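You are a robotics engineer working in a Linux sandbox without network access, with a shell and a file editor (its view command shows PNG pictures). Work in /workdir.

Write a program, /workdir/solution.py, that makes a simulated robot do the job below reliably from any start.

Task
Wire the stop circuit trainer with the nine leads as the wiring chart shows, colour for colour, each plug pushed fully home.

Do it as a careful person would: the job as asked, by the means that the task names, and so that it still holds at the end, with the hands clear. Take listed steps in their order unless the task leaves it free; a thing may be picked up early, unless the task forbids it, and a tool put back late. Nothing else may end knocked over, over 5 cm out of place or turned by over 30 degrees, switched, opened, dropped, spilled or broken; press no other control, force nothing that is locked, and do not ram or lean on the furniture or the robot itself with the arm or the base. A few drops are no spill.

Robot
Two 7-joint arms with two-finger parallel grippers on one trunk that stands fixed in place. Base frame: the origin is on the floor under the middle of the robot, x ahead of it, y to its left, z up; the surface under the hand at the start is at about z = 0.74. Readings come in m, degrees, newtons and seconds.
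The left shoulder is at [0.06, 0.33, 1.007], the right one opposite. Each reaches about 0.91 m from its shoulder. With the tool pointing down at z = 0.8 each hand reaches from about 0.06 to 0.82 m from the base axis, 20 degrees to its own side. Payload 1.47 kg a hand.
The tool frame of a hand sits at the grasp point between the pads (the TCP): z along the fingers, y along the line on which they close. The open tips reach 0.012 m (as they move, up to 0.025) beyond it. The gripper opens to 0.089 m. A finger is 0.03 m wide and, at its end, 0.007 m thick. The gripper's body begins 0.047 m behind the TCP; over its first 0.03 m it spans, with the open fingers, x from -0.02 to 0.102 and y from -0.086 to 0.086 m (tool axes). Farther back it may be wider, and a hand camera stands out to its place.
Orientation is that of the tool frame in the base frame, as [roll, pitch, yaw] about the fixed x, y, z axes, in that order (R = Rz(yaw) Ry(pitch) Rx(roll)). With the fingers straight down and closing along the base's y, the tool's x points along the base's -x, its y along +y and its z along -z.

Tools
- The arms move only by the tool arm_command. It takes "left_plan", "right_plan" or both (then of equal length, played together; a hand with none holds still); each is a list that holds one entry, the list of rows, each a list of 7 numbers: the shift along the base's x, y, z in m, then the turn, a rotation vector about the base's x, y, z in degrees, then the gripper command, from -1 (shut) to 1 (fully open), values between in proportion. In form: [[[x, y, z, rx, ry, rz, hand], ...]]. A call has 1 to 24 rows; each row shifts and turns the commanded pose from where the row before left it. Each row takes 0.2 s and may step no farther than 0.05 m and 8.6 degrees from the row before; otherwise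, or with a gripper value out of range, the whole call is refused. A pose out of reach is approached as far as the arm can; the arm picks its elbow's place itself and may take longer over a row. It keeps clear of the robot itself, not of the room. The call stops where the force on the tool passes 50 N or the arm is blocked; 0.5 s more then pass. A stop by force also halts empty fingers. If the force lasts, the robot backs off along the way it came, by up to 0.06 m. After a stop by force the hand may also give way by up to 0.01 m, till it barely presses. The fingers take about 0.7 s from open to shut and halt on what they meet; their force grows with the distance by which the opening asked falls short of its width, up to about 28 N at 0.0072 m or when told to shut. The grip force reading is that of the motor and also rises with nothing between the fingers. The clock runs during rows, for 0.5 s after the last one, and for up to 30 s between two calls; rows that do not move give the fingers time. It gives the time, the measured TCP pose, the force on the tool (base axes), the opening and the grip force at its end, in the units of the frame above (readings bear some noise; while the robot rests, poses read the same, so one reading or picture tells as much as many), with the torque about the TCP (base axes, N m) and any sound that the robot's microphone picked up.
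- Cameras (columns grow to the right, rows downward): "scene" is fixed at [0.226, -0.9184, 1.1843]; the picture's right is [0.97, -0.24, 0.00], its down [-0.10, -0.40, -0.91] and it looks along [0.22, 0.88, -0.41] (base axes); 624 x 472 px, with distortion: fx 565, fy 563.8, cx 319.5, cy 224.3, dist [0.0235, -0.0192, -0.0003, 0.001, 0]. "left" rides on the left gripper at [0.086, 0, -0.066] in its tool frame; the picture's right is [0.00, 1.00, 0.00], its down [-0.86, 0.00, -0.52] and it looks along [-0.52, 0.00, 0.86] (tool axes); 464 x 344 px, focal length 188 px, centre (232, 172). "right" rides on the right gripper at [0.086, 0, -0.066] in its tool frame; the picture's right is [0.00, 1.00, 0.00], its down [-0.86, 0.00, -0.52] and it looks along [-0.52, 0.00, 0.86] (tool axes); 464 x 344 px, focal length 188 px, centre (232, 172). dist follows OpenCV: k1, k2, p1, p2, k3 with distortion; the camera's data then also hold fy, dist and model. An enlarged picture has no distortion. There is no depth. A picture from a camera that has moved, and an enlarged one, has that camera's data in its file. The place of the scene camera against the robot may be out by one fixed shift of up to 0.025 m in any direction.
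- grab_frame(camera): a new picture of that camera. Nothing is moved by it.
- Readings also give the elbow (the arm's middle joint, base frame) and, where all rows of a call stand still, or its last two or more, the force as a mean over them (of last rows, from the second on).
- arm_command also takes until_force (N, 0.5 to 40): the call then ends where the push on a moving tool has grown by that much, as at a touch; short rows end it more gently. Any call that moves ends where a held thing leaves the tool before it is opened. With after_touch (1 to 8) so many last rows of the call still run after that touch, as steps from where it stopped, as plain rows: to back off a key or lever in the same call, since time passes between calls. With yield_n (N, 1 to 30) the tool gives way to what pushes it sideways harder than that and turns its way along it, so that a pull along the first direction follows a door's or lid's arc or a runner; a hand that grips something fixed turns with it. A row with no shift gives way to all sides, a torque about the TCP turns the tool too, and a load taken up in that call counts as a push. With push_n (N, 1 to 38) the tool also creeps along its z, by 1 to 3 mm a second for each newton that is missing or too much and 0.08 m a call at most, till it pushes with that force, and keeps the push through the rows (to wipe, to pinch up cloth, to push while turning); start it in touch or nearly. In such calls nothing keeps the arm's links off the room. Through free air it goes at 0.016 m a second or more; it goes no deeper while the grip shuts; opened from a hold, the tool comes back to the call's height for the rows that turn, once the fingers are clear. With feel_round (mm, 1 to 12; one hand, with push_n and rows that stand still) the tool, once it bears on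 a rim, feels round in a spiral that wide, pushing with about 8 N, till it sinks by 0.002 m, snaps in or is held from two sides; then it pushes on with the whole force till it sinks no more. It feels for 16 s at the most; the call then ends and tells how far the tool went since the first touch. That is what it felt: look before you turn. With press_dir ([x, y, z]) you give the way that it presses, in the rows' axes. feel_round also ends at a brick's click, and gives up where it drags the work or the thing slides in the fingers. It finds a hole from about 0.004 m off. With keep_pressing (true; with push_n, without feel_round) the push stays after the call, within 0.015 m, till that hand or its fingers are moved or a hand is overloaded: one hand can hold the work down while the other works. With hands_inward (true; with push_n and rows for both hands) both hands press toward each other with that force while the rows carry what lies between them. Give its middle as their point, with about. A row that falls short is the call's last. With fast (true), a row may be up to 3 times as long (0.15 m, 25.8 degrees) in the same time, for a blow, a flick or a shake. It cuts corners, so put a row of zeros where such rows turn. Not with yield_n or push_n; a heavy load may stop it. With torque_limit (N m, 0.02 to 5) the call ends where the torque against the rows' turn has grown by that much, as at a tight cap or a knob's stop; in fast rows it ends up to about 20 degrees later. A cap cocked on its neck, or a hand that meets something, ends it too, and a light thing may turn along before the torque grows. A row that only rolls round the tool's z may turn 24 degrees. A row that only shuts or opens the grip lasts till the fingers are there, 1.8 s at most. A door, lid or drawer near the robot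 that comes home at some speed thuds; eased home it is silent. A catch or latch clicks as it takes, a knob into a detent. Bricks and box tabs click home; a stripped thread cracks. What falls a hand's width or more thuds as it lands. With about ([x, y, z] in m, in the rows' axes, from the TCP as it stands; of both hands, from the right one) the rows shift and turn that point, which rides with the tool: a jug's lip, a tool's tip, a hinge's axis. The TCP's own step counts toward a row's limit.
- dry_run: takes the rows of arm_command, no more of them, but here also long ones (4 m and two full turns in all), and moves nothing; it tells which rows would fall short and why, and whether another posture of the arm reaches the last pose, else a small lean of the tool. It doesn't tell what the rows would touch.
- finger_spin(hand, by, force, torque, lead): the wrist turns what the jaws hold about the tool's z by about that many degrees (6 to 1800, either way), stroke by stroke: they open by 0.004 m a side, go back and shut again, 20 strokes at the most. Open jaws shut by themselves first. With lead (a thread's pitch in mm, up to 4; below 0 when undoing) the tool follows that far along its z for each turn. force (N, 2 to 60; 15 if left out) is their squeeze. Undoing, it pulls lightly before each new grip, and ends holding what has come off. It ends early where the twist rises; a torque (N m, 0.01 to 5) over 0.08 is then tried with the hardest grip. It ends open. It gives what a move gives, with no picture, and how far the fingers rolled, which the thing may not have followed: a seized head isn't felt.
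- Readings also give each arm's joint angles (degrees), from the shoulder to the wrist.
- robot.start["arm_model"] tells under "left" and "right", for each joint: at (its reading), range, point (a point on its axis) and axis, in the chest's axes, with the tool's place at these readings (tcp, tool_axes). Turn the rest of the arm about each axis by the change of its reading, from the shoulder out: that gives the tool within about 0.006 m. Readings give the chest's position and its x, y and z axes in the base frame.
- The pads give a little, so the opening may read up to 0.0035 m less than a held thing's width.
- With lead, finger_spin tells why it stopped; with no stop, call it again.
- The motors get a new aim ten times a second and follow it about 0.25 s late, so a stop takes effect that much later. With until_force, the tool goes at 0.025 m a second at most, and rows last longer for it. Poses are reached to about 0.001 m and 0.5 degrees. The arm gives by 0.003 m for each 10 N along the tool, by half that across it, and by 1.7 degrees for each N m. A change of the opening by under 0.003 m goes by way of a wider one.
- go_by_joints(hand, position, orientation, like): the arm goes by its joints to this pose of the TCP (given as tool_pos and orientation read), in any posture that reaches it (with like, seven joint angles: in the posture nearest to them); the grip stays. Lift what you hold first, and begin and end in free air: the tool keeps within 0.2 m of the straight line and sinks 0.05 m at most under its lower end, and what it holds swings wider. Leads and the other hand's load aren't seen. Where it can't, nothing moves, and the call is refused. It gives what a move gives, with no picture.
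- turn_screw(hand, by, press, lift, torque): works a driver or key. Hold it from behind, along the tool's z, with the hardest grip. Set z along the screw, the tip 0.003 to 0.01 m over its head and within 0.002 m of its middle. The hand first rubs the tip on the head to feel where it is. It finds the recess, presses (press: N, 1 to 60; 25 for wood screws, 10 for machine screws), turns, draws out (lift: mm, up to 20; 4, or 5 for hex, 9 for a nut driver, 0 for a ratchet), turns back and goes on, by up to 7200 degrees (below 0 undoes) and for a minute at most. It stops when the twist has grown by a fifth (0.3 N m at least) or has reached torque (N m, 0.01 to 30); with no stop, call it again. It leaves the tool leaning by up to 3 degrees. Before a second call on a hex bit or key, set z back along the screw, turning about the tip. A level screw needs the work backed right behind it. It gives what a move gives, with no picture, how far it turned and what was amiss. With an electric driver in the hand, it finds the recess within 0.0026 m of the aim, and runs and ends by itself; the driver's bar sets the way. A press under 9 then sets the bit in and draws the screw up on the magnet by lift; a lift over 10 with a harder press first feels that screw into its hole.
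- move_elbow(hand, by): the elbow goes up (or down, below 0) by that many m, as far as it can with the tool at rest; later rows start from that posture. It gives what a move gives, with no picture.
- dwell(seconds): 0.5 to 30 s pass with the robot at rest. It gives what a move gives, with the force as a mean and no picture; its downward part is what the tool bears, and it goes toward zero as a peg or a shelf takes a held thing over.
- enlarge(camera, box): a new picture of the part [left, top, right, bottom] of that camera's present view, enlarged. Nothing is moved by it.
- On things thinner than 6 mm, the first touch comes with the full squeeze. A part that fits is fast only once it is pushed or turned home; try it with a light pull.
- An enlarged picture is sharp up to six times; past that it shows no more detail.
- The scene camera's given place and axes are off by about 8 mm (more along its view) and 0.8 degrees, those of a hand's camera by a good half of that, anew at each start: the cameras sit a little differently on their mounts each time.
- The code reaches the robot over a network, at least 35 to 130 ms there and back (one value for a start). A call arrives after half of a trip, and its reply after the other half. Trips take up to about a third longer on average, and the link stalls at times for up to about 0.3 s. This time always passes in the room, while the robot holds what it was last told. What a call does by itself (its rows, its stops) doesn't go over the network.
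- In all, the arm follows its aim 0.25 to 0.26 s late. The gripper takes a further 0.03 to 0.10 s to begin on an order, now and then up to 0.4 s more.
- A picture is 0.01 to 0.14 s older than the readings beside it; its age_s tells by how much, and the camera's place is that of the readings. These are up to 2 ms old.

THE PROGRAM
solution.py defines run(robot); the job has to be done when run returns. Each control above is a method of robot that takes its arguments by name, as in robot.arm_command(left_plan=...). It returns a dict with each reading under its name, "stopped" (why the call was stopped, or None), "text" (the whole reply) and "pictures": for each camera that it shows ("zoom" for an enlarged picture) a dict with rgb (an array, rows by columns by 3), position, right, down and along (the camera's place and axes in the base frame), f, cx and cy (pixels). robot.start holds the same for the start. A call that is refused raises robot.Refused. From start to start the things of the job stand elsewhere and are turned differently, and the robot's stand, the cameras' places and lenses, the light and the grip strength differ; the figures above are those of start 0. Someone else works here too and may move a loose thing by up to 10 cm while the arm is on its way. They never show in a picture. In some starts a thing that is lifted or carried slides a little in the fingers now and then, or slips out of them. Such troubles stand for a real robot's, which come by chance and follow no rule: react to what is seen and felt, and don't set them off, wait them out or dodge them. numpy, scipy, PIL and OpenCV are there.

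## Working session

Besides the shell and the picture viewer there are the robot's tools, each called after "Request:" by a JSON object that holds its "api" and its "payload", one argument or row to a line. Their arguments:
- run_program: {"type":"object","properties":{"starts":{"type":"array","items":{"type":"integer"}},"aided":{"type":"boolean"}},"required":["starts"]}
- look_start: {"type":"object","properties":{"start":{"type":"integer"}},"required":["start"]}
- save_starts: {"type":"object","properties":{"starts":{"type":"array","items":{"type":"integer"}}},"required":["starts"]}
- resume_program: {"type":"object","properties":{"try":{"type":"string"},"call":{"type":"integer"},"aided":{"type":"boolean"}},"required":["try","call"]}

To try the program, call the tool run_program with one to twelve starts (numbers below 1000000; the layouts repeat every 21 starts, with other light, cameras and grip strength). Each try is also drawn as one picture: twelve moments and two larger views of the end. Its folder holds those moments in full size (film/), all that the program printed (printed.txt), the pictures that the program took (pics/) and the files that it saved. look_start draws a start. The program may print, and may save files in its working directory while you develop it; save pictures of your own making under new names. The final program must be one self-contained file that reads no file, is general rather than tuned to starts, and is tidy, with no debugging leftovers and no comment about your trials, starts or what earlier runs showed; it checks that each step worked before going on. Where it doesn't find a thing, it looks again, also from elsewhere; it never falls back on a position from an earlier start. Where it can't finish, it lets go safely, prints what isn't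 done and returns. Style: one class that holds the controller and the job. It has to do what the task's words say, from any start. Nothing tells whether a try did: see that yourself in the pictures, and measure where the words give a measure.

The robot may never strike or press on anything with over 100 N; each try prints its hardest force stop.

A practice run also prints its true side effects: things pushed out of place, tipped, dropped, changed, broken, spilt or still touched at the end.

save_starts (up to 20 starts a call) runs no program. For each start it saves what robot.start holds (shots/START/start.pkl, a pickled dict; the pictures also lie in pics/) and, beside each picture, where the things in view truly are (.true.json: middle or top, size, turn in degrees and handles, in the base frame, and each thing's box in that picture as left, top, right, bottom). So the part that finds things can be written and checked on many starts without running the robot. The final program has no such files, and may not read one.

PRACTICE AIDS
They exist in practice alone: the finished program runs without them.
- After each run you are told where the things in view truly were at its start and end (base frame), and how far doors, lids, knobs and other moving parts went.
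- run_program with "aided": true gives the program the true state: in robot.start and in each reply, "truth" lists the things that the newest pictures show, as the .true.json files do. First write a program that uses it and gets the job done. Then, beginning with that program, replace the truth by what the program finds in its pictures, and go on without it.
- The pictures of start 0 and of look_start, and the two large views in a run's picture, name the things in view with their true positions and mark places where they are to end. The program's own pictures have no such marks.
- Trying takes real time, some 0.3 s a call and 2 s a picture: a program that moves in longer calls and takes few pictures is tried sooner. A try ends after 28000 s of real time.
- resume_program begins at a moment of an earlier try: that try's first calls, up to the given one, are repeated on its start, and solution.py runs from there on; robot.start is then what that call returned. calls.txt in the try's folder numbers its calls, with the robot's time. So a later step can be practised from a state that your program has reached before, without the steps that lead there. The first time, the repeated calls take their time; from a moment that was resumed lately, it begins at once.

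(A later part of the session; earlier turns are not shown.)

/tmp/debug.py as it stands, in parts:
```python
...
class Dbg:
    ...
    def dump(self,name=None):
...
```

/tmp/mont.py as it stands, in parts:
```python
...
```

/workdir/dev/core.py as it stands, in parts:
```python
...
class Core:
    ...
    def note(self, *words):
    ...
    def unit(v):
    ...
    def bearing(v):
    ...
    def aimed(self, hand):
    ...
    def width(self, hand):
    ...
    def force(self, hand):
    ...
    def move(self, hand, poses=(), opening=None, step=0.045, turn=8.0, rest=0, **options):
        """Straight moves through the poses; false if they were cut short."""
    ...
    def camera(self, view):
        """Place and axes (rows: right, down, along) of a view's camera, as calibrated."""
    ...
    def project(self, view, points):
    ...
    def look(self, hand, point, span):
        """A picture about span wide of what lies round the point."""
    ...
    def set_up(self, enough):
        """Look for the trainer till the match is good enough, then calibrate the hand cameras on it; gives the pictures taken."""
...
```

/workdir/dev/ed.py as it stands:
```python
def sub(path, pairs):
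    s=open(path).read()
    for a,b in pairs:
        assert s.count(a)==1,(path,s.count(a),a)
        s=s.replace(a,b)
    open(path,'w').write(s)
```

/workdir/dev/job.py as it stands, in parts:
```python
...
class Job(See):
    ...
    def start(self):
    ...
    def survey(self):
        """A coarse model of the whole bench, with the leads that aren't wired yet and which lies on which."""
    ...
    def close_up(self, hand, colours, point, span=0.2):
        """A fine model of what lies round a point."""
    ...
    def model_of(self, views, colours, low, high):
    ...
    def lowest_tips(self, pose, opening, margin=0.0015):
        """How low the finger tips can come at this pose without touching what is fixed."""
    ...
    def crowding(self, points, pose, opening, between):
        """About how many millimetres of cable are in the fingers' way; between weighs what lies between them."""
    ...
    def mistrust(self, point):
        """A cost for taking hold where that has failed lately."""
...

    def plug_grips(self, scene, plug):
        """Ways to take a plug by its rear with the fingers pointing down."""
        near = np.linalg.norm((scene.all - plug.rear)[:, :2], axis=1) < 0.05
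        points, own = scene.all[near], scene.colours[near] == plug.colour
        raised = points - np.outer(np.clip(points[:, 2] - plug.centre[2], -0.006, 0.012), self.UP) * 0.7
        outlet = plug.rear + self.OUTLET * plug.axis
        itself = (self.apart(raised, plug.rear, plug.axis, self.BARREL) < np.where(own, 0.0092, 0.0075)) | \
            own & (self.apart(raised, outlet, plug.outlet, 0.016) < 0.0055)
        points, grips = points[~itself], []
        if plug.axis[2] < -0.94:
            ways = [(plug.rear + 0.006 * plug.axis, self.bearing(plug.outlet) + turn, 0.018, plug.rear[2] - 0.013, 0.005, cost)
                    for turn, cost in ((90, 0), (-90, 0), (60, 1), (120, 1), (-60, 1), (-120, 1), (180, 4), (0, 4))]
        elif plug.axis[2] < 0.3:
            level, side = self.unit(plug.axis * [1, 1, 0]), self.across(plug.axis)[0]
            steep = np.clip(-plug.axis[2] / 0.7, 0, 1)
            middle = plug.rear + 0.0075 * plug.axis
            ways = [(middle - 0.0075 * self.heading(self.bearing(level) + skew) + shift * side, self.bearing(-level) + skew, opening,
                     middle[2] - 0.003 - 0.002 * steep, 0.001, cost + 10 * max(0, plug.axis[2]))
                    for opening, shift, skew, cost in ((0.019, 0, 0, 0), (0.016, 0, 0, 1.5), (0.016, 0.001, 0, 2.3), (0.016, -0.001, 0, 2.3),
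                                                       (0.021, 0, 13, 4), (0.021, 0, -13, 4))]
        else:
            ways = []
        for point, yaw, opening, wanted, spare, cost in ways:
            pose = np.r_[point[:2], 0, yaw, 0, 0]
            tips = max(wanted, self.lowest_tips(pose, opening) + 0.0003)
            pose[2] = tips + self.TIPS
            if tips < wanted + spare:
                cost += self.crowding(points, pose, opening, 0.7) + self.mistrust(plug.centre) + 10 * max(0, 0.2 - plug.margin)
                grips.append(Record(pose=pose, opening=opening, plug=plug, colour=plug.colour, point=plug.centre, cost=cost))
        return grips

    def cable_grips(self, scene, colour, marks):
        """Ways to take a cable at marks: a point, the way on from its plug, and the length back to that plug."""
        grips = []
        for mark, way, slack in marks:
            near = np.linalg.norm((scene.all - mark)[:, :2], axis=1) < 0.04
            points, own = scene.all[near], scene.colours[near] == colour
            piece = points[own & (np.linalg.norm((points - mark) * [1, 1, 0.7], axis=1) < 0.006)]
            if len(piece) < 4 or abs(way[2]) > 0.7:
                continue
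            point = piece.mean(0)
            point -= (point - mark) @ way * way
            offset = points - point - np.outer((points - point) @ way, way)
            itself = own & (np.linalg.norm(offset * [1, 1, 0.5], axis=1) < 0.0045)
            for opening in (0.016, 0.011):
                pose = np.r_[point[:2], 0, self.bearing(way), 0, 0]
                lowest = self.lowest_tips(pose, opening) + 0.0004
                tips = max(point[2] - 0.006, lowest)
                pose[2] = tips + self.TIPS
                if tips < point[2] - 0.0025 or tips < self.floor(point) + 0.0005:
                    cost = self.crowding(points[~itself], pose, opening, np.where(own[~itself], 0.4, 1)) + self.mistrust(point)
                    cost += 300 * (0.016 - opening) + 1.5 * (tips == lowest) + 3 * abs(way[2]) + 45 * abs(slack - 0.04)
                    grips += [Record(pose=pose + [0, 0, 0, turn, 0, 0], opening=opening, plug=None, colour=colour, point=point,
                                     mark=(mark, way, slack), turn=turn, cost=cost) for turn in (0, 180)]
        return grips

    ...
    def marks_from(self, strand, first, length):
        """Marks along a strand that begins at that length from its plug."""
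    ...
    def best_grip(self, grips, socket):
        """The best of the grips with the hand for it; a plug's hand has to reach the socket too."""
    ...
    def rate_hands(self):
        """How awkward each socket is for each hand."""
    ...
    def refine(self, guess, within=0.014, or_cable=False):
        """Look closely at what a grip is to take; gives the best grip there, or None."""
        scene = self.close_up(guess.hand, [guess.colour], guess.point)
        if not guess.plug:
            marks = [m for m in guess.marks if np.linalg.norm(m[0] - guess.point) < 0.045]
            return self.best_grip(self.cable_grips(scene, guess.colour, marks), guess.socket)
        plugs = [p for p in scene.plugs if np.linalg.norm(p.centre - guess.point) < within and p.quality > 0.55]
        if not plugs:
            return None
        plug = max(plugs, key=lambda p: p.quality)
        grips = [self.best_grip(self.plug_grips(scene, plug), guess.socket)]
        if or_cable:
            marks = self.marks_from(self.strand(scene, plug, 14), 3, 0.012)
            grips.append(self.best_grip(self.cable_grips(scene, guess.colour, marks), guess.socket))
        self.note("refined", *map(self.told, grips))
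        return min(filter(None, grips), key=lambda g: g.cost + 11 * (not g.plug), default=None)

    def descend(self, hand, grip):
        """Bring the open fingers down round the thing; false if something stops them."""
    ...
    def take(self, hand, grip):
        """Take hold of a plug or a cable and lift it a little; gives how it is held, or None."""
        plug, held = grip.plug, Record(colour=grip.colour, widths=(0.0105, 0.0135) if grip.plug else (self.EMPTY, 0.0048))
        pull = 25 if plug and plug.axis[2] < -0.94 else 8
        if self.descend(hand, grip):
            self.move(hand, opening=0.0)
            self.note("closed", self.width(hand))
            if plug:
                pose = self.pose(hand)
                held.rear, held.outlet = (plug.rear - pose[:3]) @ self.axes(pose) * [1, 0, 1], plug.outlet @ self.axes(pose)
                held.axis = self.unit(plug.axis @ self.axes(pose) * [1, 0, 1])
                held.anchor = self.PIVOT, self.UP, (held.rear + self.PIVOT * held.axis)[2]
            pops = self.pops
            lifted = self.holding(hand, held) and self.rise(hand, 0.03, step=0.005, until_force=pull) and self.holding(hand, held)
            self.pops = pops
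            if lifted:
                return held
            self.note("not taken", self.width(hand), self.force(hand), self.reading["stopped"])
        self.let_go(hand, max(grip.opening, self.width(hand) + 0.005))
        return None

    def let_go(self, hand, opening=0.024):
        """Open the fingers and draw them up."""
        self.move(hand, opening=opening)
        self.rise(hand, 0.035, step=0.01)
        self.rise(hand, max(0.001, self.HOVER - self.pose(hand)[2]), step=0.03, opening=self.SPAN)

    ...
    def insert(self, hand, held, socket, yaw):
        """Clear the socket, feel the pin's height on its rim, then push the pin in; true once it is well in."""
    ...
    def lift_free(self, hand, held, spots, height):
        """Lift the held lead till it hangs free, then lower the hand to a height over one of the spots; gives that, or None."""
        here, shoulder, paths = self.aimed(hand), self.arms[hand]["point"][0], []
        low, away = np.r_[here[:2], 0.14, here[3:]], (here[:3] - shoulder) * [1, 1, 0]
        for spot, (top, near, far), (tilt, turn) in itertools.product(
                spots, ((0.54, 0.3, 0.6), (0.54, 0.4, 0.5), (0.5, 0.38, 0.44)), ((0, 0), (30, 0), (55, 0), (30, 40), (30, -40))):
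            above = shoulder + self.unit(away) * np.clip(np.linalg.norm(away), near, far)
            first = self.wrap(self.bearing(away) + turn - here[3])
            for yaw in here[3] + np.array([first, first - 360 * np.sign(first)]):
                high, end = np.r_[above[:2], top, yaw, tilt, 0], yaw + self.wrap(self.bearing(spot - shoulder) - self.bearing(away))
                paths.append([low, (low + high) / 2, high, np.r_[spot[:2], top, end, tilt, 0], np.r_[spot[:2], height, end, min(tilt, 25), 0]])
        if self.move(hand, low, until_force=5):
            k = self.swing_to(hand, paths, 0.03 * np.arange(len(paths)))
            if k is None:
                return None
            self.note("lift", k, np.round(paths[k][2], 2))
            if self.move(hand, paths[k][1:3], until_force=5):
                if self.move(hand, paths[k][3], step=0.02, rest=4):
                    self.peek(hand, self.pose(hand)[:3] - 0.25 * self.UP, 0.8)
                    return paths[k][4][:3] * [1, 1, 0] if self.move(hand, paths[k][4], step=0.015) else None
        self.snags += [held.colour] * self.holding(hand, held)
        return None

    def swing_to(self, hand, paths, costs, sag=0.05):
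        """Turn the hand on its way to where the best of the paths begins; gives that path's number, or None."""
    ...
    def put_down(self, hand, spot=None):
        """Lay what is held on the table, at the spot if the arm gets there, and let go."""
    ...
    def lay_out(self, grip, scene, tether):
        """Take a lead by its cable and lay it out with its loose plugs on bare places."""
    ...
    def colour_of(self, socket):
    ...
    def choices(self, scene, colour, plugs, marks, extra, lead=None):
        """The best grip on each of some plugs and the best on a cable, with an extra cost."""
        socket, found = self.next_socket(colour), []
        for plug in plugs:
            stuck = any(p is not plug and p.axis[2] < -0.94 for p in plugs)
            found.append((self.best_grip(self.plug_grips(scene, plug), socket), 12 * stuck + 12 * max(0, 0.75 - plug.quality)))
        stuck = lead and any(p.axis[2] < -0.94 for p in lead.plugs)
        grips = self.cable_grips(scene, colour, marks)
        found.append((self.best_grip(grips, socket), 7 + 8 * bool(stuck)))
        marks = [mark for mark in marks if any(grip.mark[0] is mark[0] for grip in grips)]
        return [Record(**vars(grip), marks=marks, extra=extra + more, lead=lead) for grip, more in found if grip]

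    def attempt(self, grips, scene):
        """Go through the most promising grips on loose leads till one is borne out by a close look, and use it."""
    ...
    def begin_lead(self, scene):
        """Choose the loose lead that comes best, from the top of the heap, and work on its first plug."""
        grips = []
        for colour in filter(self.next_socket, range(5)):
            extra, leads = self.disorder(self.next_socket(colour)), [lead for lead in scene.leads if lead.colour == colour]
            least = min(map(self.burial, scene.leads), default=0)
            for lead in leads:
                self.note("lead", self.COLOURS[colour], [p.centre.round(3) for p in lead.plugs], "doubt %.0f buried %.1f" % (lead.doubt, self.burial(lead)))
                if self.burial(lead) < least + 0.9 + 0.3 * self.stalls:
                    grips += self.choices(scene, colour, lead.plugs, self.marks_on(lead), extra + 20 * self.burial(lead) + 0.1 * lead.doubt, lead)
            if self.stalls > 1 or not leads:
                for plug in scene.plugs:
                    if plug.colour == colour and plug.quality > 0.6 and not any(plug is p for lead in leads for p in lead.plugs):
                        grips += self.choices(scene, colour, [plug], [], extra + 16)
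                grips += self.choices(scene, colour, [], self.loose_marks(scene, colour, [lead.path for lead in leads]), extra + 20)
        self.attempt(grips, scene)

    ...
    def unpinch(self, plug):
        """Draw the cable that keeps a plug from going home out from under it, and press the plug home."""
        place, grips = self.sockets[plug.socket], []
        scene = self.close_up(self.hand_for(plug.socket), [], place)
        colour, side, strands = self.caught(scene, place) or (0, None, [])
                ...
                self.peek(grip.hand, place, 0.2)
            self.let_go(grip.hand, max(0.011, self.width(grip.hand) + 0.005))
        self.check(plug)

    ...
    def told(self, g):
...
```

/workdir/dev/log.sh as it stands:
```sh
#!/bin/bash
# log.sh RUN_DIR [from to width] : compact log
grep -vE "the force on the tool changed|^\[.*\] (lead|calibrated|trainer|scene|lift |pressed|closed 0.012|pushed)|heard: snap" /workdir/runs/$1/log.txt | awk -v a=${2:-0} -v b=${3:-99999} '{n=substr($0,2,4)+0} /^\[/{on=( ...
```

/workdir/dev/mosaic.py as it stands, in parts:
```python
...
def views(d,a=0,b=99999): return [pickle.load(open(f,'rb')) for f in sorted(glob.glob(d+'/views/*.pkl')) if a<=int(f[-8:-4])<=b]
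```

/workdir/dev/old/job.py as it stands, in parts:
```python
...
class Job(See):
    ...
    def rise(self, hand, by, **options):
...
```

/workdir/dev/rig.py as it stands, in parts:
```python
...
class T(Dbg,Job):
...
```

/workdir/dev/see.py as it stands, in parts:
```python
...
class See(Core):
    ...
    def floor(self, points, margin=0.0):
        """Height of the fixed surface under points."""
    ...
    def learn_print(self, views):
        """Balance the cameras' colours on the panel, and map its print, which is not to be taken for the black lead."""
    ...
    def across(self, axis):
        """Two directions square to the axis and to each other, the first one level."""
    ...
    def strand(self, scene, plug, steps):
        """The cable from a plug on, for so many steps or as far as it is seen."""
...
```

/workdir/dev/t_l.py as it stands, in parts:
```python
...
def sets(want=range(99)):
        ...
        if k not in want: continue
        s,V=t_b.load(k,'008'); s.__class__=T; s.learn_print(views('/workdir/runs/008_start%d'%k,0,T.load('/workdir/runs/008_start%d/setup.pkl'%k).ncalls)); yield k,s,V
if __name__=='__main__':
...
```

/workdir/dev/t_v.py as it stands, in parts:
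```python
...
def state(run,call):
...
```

View /workdir/pics/a.png

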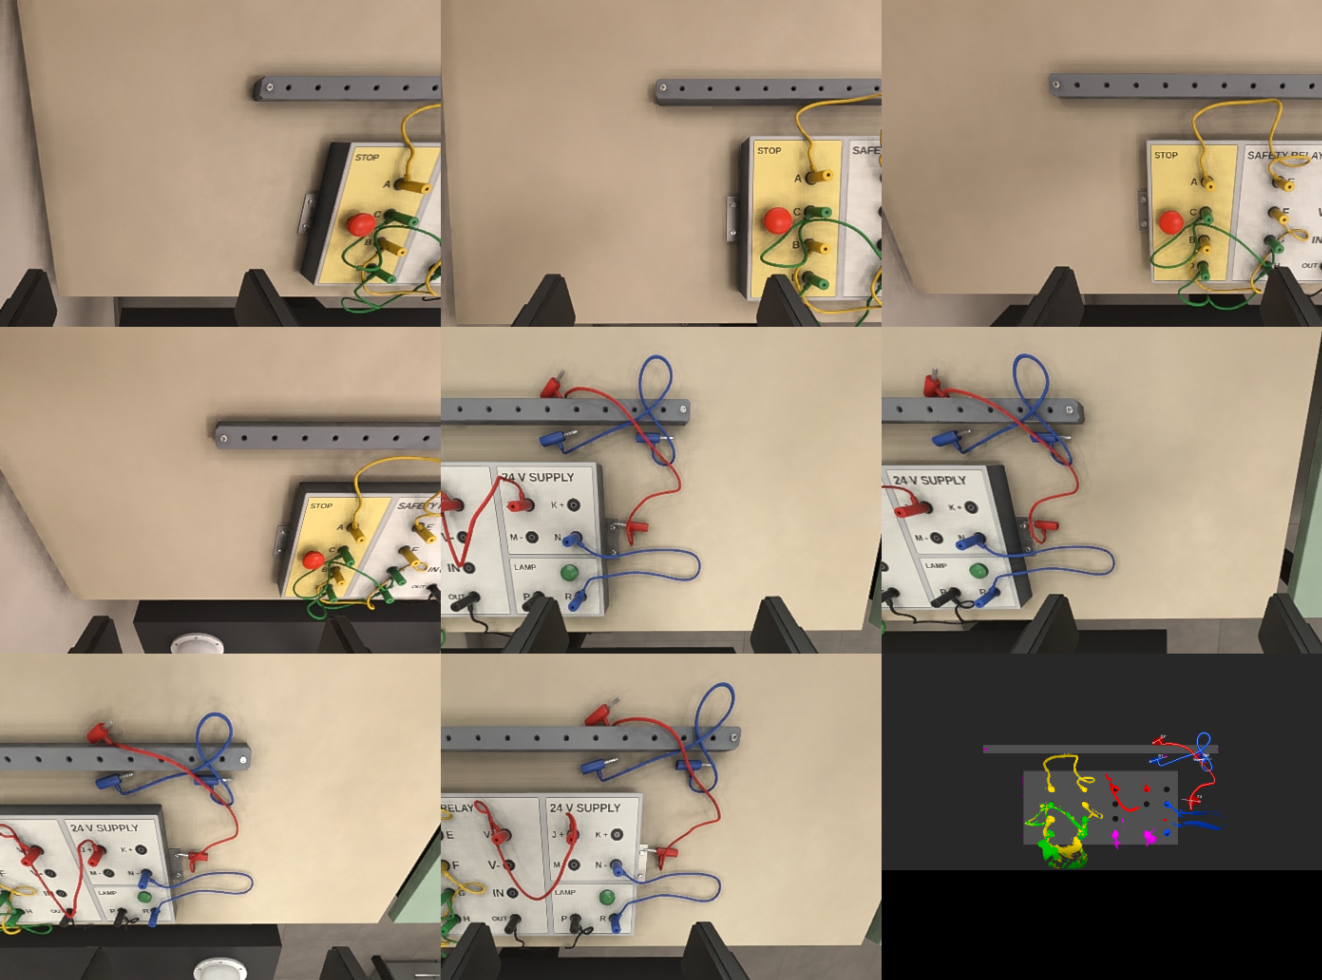

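```bash
cd /workdir/dev; cat > t_z.py <<'E'
from t_v import *
from mont import mont
d,s=state('038_start419',2570)
P=np.array([0.128,-0.2,0.015]); ims=[]
for a,b in ((84,115),(2555,2570),(3070,3085),(3429,3444),(4315,4330)):
  n=0
  for v in views(d,a,b):
    if v['hand']=='scene': continue
    u=s.project(v,P); h=v['f']*0.045/np.linalg.norm(s.camera(v)[0]-P)
    if h<u[0]<464-h and h<u[1]<344-h and n<4:
        im=cv2.warpAffine(v['rgb'],np.array([[150/h,0,150-u[0]*150/h],[0,150/h,150-u[1]*150/h]]),(300,300),flags=cv2.INTER_CUBIC)[...,::-1].copy()
        cv2.putText(im,str(v['call']),(4,22),0,0.8,(255,0,255),2); ims.append(im); n+=1
ims+= [ims[0]*0]*(-len(ims)%4)
cv2.imwrite('/workdir/pics/a.png',np.vstack([np.hstack(ims[k:k+4]) for k in range(0,len(ims),4)]))
E
python t_z.py; cd ..; grep -E "lead red" runs/038_start419/log.txt | cut -c1-130 | awk 'NR%3==1' | head -24
```

```text
[ 117  169.9    31] lead red [array([ 0.126, -0.413,  0.006])] doubt 71 buried 0.0
[ 290  473.1    58] lead red [array([ 0.023, -0.294,  0.006]), array([ 0.134, -0.2  ,  0.011])] doubt 13 buried 1.0
[ 505  842.5    99] lead red [array([ 0.126, -0.413,  0.007])] doubt 67 buried 0.0
[ 708 1177.6   121] lead red [array([ 0.022, -0.293,  0.006]), array([ 0.134, -0.2  ,  0.011])] doubt 16 buried 2.1
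[1107 1771.8   165] lead red [array([ 0.023, -0.293,  0.006]), array([ 0.134, -0.2  ,  0.011])] doubt 13 buried 2.5
[1172 1880.8   179] lead red [array([ 0.021, -0.286,  0.009]), array([ 0.133, -0.2  ,  0.01 ])] doubt 10 buried 0.0
[1493 2417.6   219] lead red [array([ 0.134, -0.2  ,  0.011]), array([-0.011, -0.277,  0.021])] doubt 18 buried 0.0
[2036 3305.0   311] lead red [array([ 0.133, -0.2  ,  0.012]), array([-0.01 , -0.289,  0.006])] doubt 12 buried 0.0
[2313 3735.6   351] lead red [array([ 0.133, -0.2  ,  0.012]), array([-0.031, -0.299,  0.006])] doubt 16 buried 0.1
[2611 4218.0   410] lead red [array([ 0.133, -0.199,  0.012]), array([-0.039, -0.286,  0.016])] doubt 15 buried 0.2
[3133 5020.5   493] lead red [array([ 0.133, -0.199,  0.011]), array([-0.07 , -0.306,  0.019])] doubt 27 buried 0.0
[3429 5485.6   540] lead red [array([ 0.133, -0.199,  0.013])] doubt 40 buried 0.0
[3884 6202.3   601] lead red [array([ 0.133, -0.199,  0.013]), array([-0.041, -0.323,  0.006])] doubt 26 buried 0.0
[4198 6700.2   649] lead red [array([ 0.133, -0.199,  0.013]), array([-0.051, -0.308,  0.01 ])] doubt 29 buried 0.0
```

View /workdir/pics/a.png

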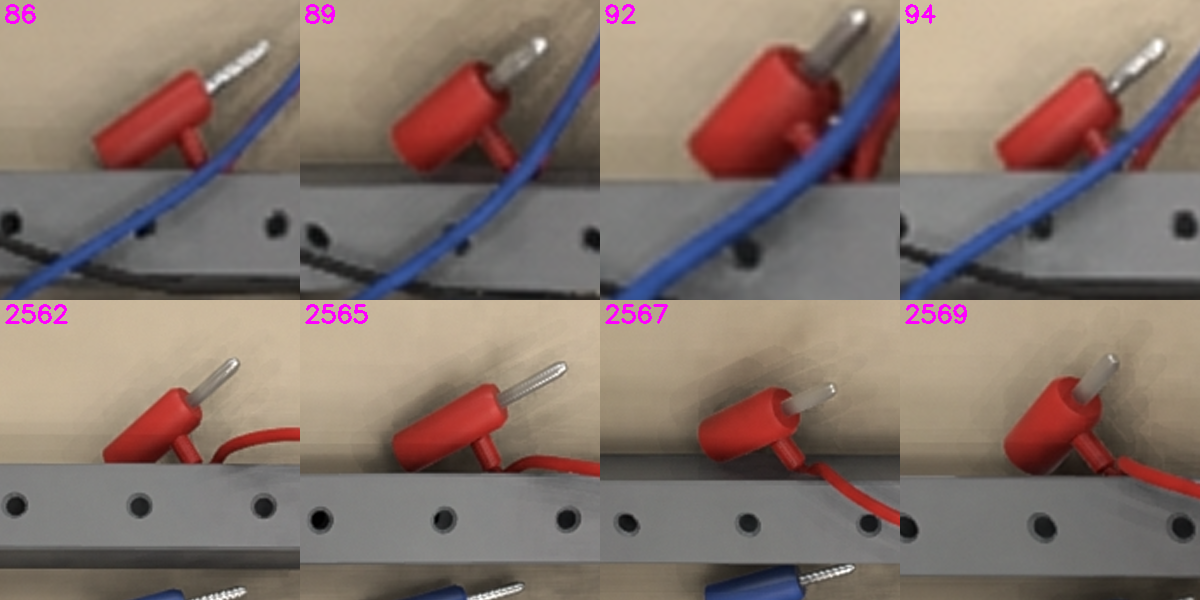

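```bash
cd /workdir
dev/log.sh 038_start419 2262 2284 200 | grep -vE scene; dev/log.sh 038_start419 2569 2581 200; dev/log.sh 038_start409 1703 1711 200; grep -h descended runs/038_start*/log.txt | awk '{print $NF}' | sort | uniq -c
cd dev; python - <<'E'
from ed import sub
sub('job.py',[
("""    def plug_grips(self, scene, plug):
        \"\"\"Ways to take a plug by its rear with the fingers pointing down.\"\"\"
        near =""","""    def beside(self, scene, plug):
        \"\"\"The points of a model that lie round a plug and aren't part of it.\"\"\"
        near ="""),
("""        points, grips = points[~itself], []
        if plug.axis[2] < -0.94:""","""        return points[~itself]

    def plug_grips(self, scene, plug):
        \"\"\"Ways to take a plug by its rear with the fingers pointing down.\"\"\"
        points, grips = self.beside(scene, plug), []
        if plug.axis[2] < -0.94:"""),
("""grips.append(Record(pose=pose, opening=opening, plug=plug, colour=plug.colour, point=plug.centre, cost=cost))
        return grips
""","""grips.append(Record(pose=pose, opening=opening, widths=(0.0105, 0.0135), plug=plug, colour=plug.colour,
                                    point=plug.centre, cost=cost))
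        return grips

    def end_grips(self, scene, plug):
        \"\"\"Ways to take a lying plug from end to end, only to move it from where the fingers can't get at its sides.\"\"\"
        ends, side, grips = plug.rear + np.outer([0, self.LENGTH], plug.axis), self.across(plug.axis)[0], []
        points, opening = self.beside(scene, plug), np.linalg.norm((ends[1] - ends[0])[:2]) + 0.011
        side *= np.sign(side @ plug.outlet + 1e-6)
        for shift, skew in itertools.product((0, 0.004, -0.004, 0.008, -0.008), (0, 12, -12)) if abs(plug.axis[2]) < 0.55 else ():
            pose = np.r_[(ends.mean(0) + shift * side)[:2], 0, self.bearing(side) + skew, 0, 0]
            tips = max(ends[:, 2].min() - 0.006, self.lowest_tips(pose, opening) + 0.0003)
            pose[2] = tips + self.TIPS
            if tips < ends[:, 2].min() - 0.003:
                cost = 9 + self.crowding(points, pose, opening, 0.05) + self.mistrust(plug.centre) + 300 * abs(shift) + abs(skew) / 6
                grips += [Record(pose=pose + [0, 0, 0, turn, 0, 0], opening=opening, widths=(0.008, 0.052), plug=None, colour=plug.colour,
                                 point=plug.centre, mark=(plug.centre, side, 0.0), turn=turn, cost=cost) for turn in (0, 180)]
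        return grips
"""),
("""opening=opening, plug=None, colour=colour, point=point,
                                     mark=(mark, way, slack), turn=turn, cost=cost)""","""opening=opening, widths=(self.EMPTY, 0.0048), plug=None,
                                     colour=colour, point=point, mark=(mark, way, slack), turn=turn, cost=cost)"""),
("""        if not guess.plug:
            marks = [m for m in guess.marks if np.linalg.norm(m[0] - guess.point) < 0.045]
            return self.best_grip(self.cable_grips(scene, guess.colour, marks), guess.socket)
        plugs = [p for p in scene.plugs if np.linalg.norm(p.centre - guess.point) < within and p.quality > 0.55]
""","""        plugs = [p for p in scene.plugs if np.linalg.norm(p.centre - guess.point) < within and p.quality > 0.55]
        if not guess.plug:
            marks = [m for m in guess.marks if np.linalg.norm(m[0] - guess.point) < 0.045]
            ends = [grip for plug in plugs for grip in self.end_grips(scene, plug)]
            return self.best_grip(self.cable_grips(scene, guess.colour, marks) + ends, guess.socket)
"""),
("grips.append(self.best_grip(self.cable_grips(scene, guess.colour, marks), guess.socket))","grips.append(self.best_grip(self.cable_grips(scene, guess.colour, marks) + self.end_grips(scene, plug), guess.socket))"),
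("""        plug, held = grip.plug, Record(colour=grip.colour, widths=(0.0105, 0.0135) if grip.plug else (self.EMPTY, 0.0048))
""","""        plug, held = grip.plug, Record(colour=grip.colour, widths=grip.widths)
"""),
("        self.let_go(hand, max(grip.opening, self.width(hand) + 0.005))","        self.let_go(hand, grip.opening)"),
("            self.let_go(grip.hand, max(0.011, self.width(grip.hand) + 0.005))","            self.let_go(grip.hand, 0.011)"),
("""        self.move(hand, opening=opening)
        self.rise(hand, 0.035, step=0.01)""","""        self.move(hand, opening=max(opening, self.width(hand) + 0.006))
        self.rise(hand, 0.035, step=0.01)"""),
("""        found.append((self.best_grip(grips, socket), 7 + 8 * bool(stuck)))
        marks = [mark for mark in marks if any(grip.mark[0] is mark[0] for grip in grips)]
""","""        marks = [mark for mark in marks if any(grip.mark[0] is mark[0] for grip in grips)]
        grips += [grip for plug in (lead.plugs if lead else plugs) for grip in self.end_grips(scene, plug)]
        found.append((self.best_grip(grips, socket), 7 + 8 * bool(stuck)))
"""),
("""            if self.stalls > 1 or not leads:
""","""            loose = sum(self.colour_of(a) == colour and a not in self.seated for _, a, _ in self.WIRING)
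            if not leads or self.stalls > 1 and sum(len(lead.plugs) == 2 and lead.doubt < 30 for lead in leads) < loose:
"""),
])
E
cat > t_z.py <<'E'
from t_v import *
for run,call,col in (('038_start409',1551,2),('038_start419',2313,3),('038_start419',2313,2)):
    d,s=state(run,call); V=[v for v in views(d,s.ncalls+1,call) if v['hand']!='scene'][:12]
    sc=s.model_of(V,[col],-np.ones(3),np.ones(3))
    for p in sc.plugs:
        G=s.end_grips(sc,p); print(run,p.centre,p.axis,round(p.quality,2),len(G),s.told(s.best_grip(G,'M')),G and min(G,key=lambda g:g.cost).pose)
E
python t_z.py
```

```text
2262 RESULT second N True
2262 ===== 14 ['R', 'N'] stalls 0 pops 0
2262 choices <red cable77 K right [120 -257 42] c2.0+28.6> <red plug K right [-31 -299 7] c9.8+21.6> <blue cable148 M right [134 -308 35] c6.8+34.3>
2272 refined to <red cable77 K right [120 -257 42] c2.0+0.0>
2277 descended [. -.0002 -.0001 -.1396 -. .1 ] [-.3004 -.4997 -.8 ] False
2278 closed .0025
2282 RESULT cable K False
2282 ===== 14 ['R', 'N'] stalls 1 pops 0
2569 refined to <red cable57 K right [121 -240 43] c2.3+0.0>
2575 descended [.0001 -.0006 -.0009 -.1462 .1 .1 ] [-.6999 .1006 .5 ] False
2576 closed .0025
2580 RESULT cable K False
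2580 ===== 14 ['N', 'V+'] stalls 2 pops 0
1703 refined to <blue cable27 M left [54 -274 3] c30.8+0.0>
1707 descended [-.0008 .0004 .0065 -359.8 -.1 . ] [.3 -.0001 .5 ] True
1710 RESULT cable M False
1710 ===== 16 ['C', 'G'] stalls 5 pops 0
    313 False
     46 True
038_start409 [0.0782 0.0787 0.0063] [ 0.3757 -0.9259 -0.0383] 0.73 2 <blue cable0 M left [78 79  6] c22.8+0.0> [   0.0742    0.0674    0.0258 -169.9131    0.        0.    ]
038_start409 [ 0.08   -0.2721  0.0062] [ 0.0591 -0.9878 -0.1438] 0.76 0 None []
038_start419 [-0.0308 -0.2991  0.0065] [0.1281 0.9882 0.0835] 0.75 0 None []
038_start419 [ 0.1333 -0.1998  0.012 ] [ 0.4174 -0.7475  0.5167] 0.81 0 None []
038_start419 [ 0.0804 -0.1945  0.0059] [ 0.2821 -0.9592  0.0198] 0.81 4 <blue cable0 M right [  80 -194    6] c14.5+0.0> [   0.0791   -0.2042    0.0258 -175.6101    0.        0.    ]
038_start419 [ 0.0824 -0.3155  0.0061] [ 0.0177 -0.9755 -0.2191] 0.85 0 None []
038_start419 [ 0.0813 -0.3199  0.016 ] [-0.0655  0.3733  0.9254] 0.48 0 None []
```

```bash
cd /workdir/dev; python - <<'E'
from ed import sub
sub('job.py',[
("""            tips = max(ends[:, 2].min() - 0.006, self.lowest_tips(pose, opening) + 0.0003)
            pose[2] = tips + self.TIPS
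            if tips < ends[:, 2].min() - 0.003:
""","""            tips = max(wanted, self.lowest_tips(pose, opening) + 0.0003)
            pose[2] = tips + self.tips(0.04)
            if tips < wanted + 0.004:
"""),
("""        side *= np.sign(side @ plug.outlet + 1e-6)
""","""        side, wanted = side * np.sign(side @ plug.outlet + 1e-6), max(ends[:, 2].min() - 0.007, self.floor(plug.centre))
"""),
("""        pull = 25 if plug and plug.axis[2] < -0.94 else 8
""","""        pull = 25 if plug and plug.axis[2] < -0.94 else 3 + self.pull(grip.colour)
"""),
("""    def let_go(self, hand, opening=0.024):""","""    def pull(self, colour):
        \"\"\"How hard to pull at a lead; harder each time that one of its colour has stuck fast.\"\"\"
        return 5 + 7 * min(self.snags.count(colour), 3)

    def let_go(self, hand, opening=0.024):"""),
("""        if self.move(hand, low, until_force=5):
            k = self.swing_to(hand, paths, 0.03""","""        if self.move(hand, low, until_force=self.pull(held.colour)):
            k = self.swing_to(hand, paths, 0.03"""),
("""            if self.move(hand, paths[k][1:3], until_force=5):
""","""            if self.move(hand, paths[k][1:3], until_force=self.pull(held.colour)):
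"""),
])
E
python t_z.py
cat > ../solution.py <<'E'
import sys; sys.path.insert(0,'/workdir/dev')
from rig import *
def run(robot):
    n=int(os.getcwd().split('start')[-1])
    s=T(robot); s.start(); s.learn_print(s.set_up(0.33)); s.rate_hands(); s.dump('setup.pkl')
    if n%21==10:
        P=np.array([0.08,-0.272,0.006])
        for P in (P,):
            g=s.refine(Record(hand='left',colour=2,plug=None,marks=[],point=P,socket='M'))
            s.note('END',s.told(g))
            if g:
                sc=s.survey(); s.note('DONE',s.lay_out(g,sc,None)); s.survey()
        return
    P=np.array([0.134,-0.2,0.011])
    sc=s.close_up('right',[3],P+[-0.02,-0.04,0],0.3)
    plug=min(sc.plugs,key=lambda p:np.linalg.norm(p.centre-P))
    marks=s.marks_from(s.strand(sc,plug,30),7,0.012)
    g=s.best_grip(s.cable_grips(sc,3,marks),'K'); s.note('GRIP',s.told(g)); h=g.hand
    s.descend(h,g); s.move(h,opening=0.0); s.note('closed',s.width(h))
    way={419:[0,0,1],440:[0.85,0.2,0.45],461:[-0.5,-0.6,0.6]}[n]
    s.rise(h,0.008)
    for f in (5,7,7,7):
        ok=s.move(h,s.aimed(h)+np.r_[0.1*s.unit(way),0,0,0],step=0.005,until_force=f)
        s.note('PULL',f,ok,s.pose(h),s.force(h),s.width(h)); s.side(P,0.2); s.look(h,P,0.12)
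        if ok: break
    s.put_down(h); s.close_up('right',[3],P,0.3)
E
```

```text
038_start409 [0.0782 0.0787 0.0063] [ 0.3757 -0.9259 -0.0383] 0.73 2 <blue cable0 M left [78 79  6] c22.8+0.0> [   0.0742    0.0674    0.0248 -169.9131    0.        0.    ]
038_start409 [ 0.08   -0.2721  0.0062] [ 0.0591 -0.9878 -0.1438] 0.76 6 <blue cable0 M left [  80 -272    6] c10.5+0.0> [   0.0766   -0.2812    0.0248 -176.5789    0.        0.    ]
038_start419 [-0.0308 -0.2991  0.0065] [0.1281 0.9882 0.0835] 0.75 0 None []
038_start419 [ 0.1333 -0.1998  0.012 ] [ 0.4174 -0.7475  0.5167] 0.81 0 None []
038_start419 [ 0.0804 -0.1945  0.0059] [ 0.2821 -0.9592  0.0198] 0.81 4 <blue cable0 M right [  80 -194    6] c14.5+0.0> [   0.0791   -0.2042    0.0248 -175.6101    0.        0.    ]
038_start419 [ 0.0824 -0.3155  0.0061] [ 0.0177 -0.9755 -0.2191] 0.85 6 <blue cable0 M right [  82 -316    6] c19.7+0.0> [   0.0745   -0.3245    0.0248 -178.9598    0.        0.    ]
038_start419 [ 0.0813 -0.3199  0.016 ] [-0.0655  0.3733  0.9254] 0.48 0 None []
```

Request:
{"api": "run_program", "payload": {
  "starts": [419,440,461,409]
}}

```text
start 419: the program ran to its end; ended at 176 s after 118 calls; force stops 0; side effects: none; picture: runs/039_start419/film.png
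truly, at the start (base frame, m): yellow lead middle [0.559, 0.192, 0.751]; yellow plug middle [0.511, 0.105, 0.747], turned -170.0 degrees; yellow plug middle [0.607, 0.33, 0.746], turned -76.0 degrees; yellow lead middle [0.539, 0.292, 0.757]; yellow plug middle [0.464, 0.321, 0.746], turned 145.0 degrees; yellow plug middle [0.52, 0.377, 0.747], turned -139.0 degrees; green lead middle [0.511, 0.073, 0.763]; green plug middle [0.515, -0.025, 0.764], turned 61.0 degrees; green plug middle [0.503, 0.19, 0.746], turned -113.0 degrees; green lead middle [0.499, 0.152, 0.751]; green plug middle [0.536, 0.215, 0.768], turned 96.0 degrees; green plug middle [0.442, 0.243, 0.747], turned -19.0 degrees; black lead middle [0.526, -0.107, 0.761]; black plug middle [0.5, 0.055, 0.746], turned 41.0 degrees; black plug middle [0.492, -0.255, 0.747], turned -9.0 degrees; blue lead middle [0.547, -0.264, 0.758]
truly, at the end (base frame, m): yellow lead middle [0.559, 0.192, 0.751]; yellow plug middle [0.511, 0.105, 0.747], turned -170.0 degrees; yellow plug middle [0.607, 0.33, 0.746], turned -76.0 degrees; yellow lead middle [0.539, 0.292, 0.757]; yellow plug middle [0.464, 0.321, 0.746], turned 145.0 degrees; yellow plug middle [0.52, 0.377, 0.747], turned -139.0 degrees; green lead middle [0.511, 0.073, 0.763]; green plug middle [0.515, -0.025, 0.764], turned 61.0 degrees; green plug middle [0.503, 0.19, 0.746], turned -112.0 degrees; green lead middle [0.499, 0.152, 0.751]; green plug middle [0.536, 0.215, 0.768], turned 96.0 degrees; green plug middle [0.442, 0.243, 0.747], turned -19.0 degrees; black lead middle [0.526, -0.107, 0.761]; black plug middle [0.5, 0.055, 0.746], turned 41.0 degrees; black plug middle [0.492, -0.255, 0.747], turned -9.0 degrees; blue lead middle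 [0.547, -0.264, 0.758]

start 440: the program ran to its end; ended at 176 s after 116 calls; force stops 0; side effects: none; picture: runs/039_start440/film.png
truly, at the start (base frame, m): yellow lead middle [0.559, 0.192, 0.751]; yellow plug middle [0.511, 0.105, 0.747], turned -170.0 degrees; yellow plug middle [0.607, 0.33, 0.746], turned -76.0 degrees; yellow lead middle [0.539, 0.292, 0.757]; yellow plug middle [0.464, 0.321, 0.746], turned 145.0 degrees; yellow plug middle [0.52, 0.377, 0.747], turned -139.0 degrees; green lead middle [0.511, 0.073, 0.763]; green plug middle [0.515, -0.025, 0.764], turned 61.0 degrees; green plug middle [0.503, 0.19, 0.746], turned -113.0 degrees; green lead middle [0.499, 0.152, 0.751]; green plug middle [0.536, 0.215, 0.768], turned 96.0 degrees; green plug middle [0.442, 0.243, 0.747], turned -19.0 degrees; black lead middle [0.526, -0.107, 0.761]; black plug middle [0.5, 0.055, 0.746], turned 41.0 degrees; black plug middle [0.492, -0.255, 0.747], turned -9.0 degrees; blue lead middle [0.547, -0.264, 0.758]
truly, at the end (base frame, m): yellow lead middle [0.559, 0.192, 0.751]; yellow plug middle [0.511, 0.105, 0.747], turned -170.0 degrees; yellow plug middle [0.607, 0.33, 0.746], turned -76.0 degrees; yellow lead middle [0.539, 0.292, 0.757]; yellow plug middle [0.464, 0.321, 0.746], turned 145.0 degrees; yellow plug middle [0.52, 0.377, 0.747], turned -139.0 degrees; green lead middle [0.511, 0.073, 0.763]; green plug middle [0.515, -0.025, 0.764], turned 61.0 degrees; green plug middle [0.503, 0.19, 0.746], turned -113.0 degrees; green lead middle [0.499, 0.152, 0.751]; green plug middle [0.536, 0.215, 0.768], turned 96.0 degrees; green plug middle [0.442, 0.243, 0.747], turned -19.0 degrees; black lead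 middle [0.526, -0.107, 0.761]; black plug middle [0.5, 0.055, 0.746], turned 41.0 degrees; black plug middle [0.492, -0.255, 0.747], turned -9.0 degrees; blue lead middle [0.547, -0.264, 0.758]

start 461: the program crashed; ended at 150 s after 94 calls; force stops 0; side effects: none; picture: runs/039_start461/film.png
truly, at the start (base frame, m): yellow lead middle [0.559, 0.192, 0.751]; yellow plug middle [0.511, 0.105, 0.747], turned -170.0 degrees; yellow plug middle [0.607, 0.33, 0.746], turned -76.0 degrees; yellow lead middle [0.539, 0.292, 0.757]; yellow plug middle [0.464, 0.321, 0.746], turned 145.0 degrees; yellow plug middle [0.52, 0.377, 0.747], turned -139.0 degrees; green lead middle [0.511, 0.073, 0.763]; green plug middle [0.515, -0.025, 0.764], turned 61.0 degrees; green plug middle [0.503, 0.19, 0.746], turned -113.0 degrees; green lead middle [0.499, 0.152, 0.751]; green plug middle [0.536, 0.215, 0.768], turned 96.0 degrees; green plug middle [0.442, 0.243, 0.747], turned -19.0 degrees; black lead middle [0.526, -0.107, 0.761]; black plug middle [0.5, 0.055, 0.746], turned 41.0 degrees; black plug middle [0.492, -0.255, 0.747], turned -9.0 degrees; blue lead middle [0.547, -0.264, 0.758]
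truly, at the end (base frame, m): yellow lead middle [0.559, 0.192, 0.751]; yellow plug middle [0.511, 0.105, 0.747], turned -170.0 degrees; yellow plug middle [0.607, 0.33, 0.746], turned -76.0 degrees; yellow lead middle [0.539, 0.292, 0.757]; yellow plug middle [0.464, 0.321, 0.746], turned 145.0 degrees; yellow plug middle [0.52, 0.377, 0.747], turned -139.0 degrees; green lead middle [0.511, 0.073, 0.763]; green plug middle [0.515, -0.025, 0.764], turned 61.0 degrees; green plug middle [0.503, 0.19, 0.746], turned -113.0 degrees; green lead middle [0.499, 0.152, 0.751]; green plug middle [0.536, 0.215, 0.768], turned 96.0 degrees; green plug middle [0.442, 0.243, 0.747], turned -19.0 degrees; black lead middle [0.526, -0.107, 0.761]; black plug middle [0.5, 0.055, 0.746], turned 41.0 degrees; black plug middle [0.492, -0.255, 0.747], turned -9.0 degrees; blue lead middle [0.547, -0.264, 0.758]
Traceback (most recent call last):
  File "solution.py", line 18, in run
    g=s.best_grip(s.cable_grips(sc,3,marks),'K'); s.note('GRIP',s.told(g)); h=g.hand
                                                                              ^^^^^^
AttributeError: 'NoneType' object has no attribute 'hand'

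start 409: the program ran to its end; ended at 290 s after 176 calls; force stops 0; side effects: none; picture: runs/039_start409/film.png
truly, at the start (base frame, m): yellow lead middle [0.488, 0.66, 0.755]; yellow plug middle [0.391, 0.637, 0.746], turned -162.0 degrees; yellow plug middle [0.458, 0.667, 0.745], turned -101.0 degrees; yellow lead middle [0.609, 0.54, 0.755]; yellow plug middle [0.504, 0.565, 0.747], turned -145.0 degrees; yellow plug middle [0.568, 0.553, 0.746], turned -100.0 degrees; green lead middle [0.48, 0.569, 0.75]; green plug middle [0.416, 0.564, 0.747], turned 78.0 degrees; green plug middle [0.408, 0.484, 0.747], turned 81.0 degrees; green lead middle [0.541, 0.504, 0.764]; green plug middle [0.492, 0.41, 0.747], turned 21.0 degrees; green plug middle [0.487, 0.501, 0.745], turned -118.0 degrees; black lead middle [0.644, 0.203, 0.748]; black plug middle [0.619, 0.193, 0.746], turned -86.0 degrees; black plug middle [0.606, 0.158, 0.746], turned 26.0 degrees; blue lead middle [0.484, 0.148, 0.743]
truly, at the end (base frame, m): yellow lead middle [0.488, 0.66, 0.755]; yellow plug middle [0.391, 0.637, 0.746], turned -162.0 degrees; yellow plug middle [0.458, 0.667, 0.745], turned -101.0 degrees; yellow lead middle [0.609, 0.54, 0.755]; yellow plug middle [0.504, 0.565, 0.747], turned -145.0 degrees; yellow plug middle [0.568, 0.553, 0.746], turned -101.0 degrees; green lead middle [0.48, 0.569, 0.75]; green plug middle [0.416, 0.564, 0.747], turned 79.0 degrees; green plug middle [0.408, 0.484, 0.747], turned 82.0 degrees; green lead middle [0.541, 0.502, 0.763]; green plug middle [0.492, 0.41, 0.746], turned -172.0 degrees; green plug middle [0.487, 0.501, 0.746], turned -119.0 degrees; black lead middle [0.644, 0.203, 0.748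]; black plug middle [0.619, 0.193, 0.746], turned -86.0 degrees; black plug middle [0.606, 0.158, 0.746], turned 26.0 degrees; blue lead middle [0.548, 0.508, 0.763]
```

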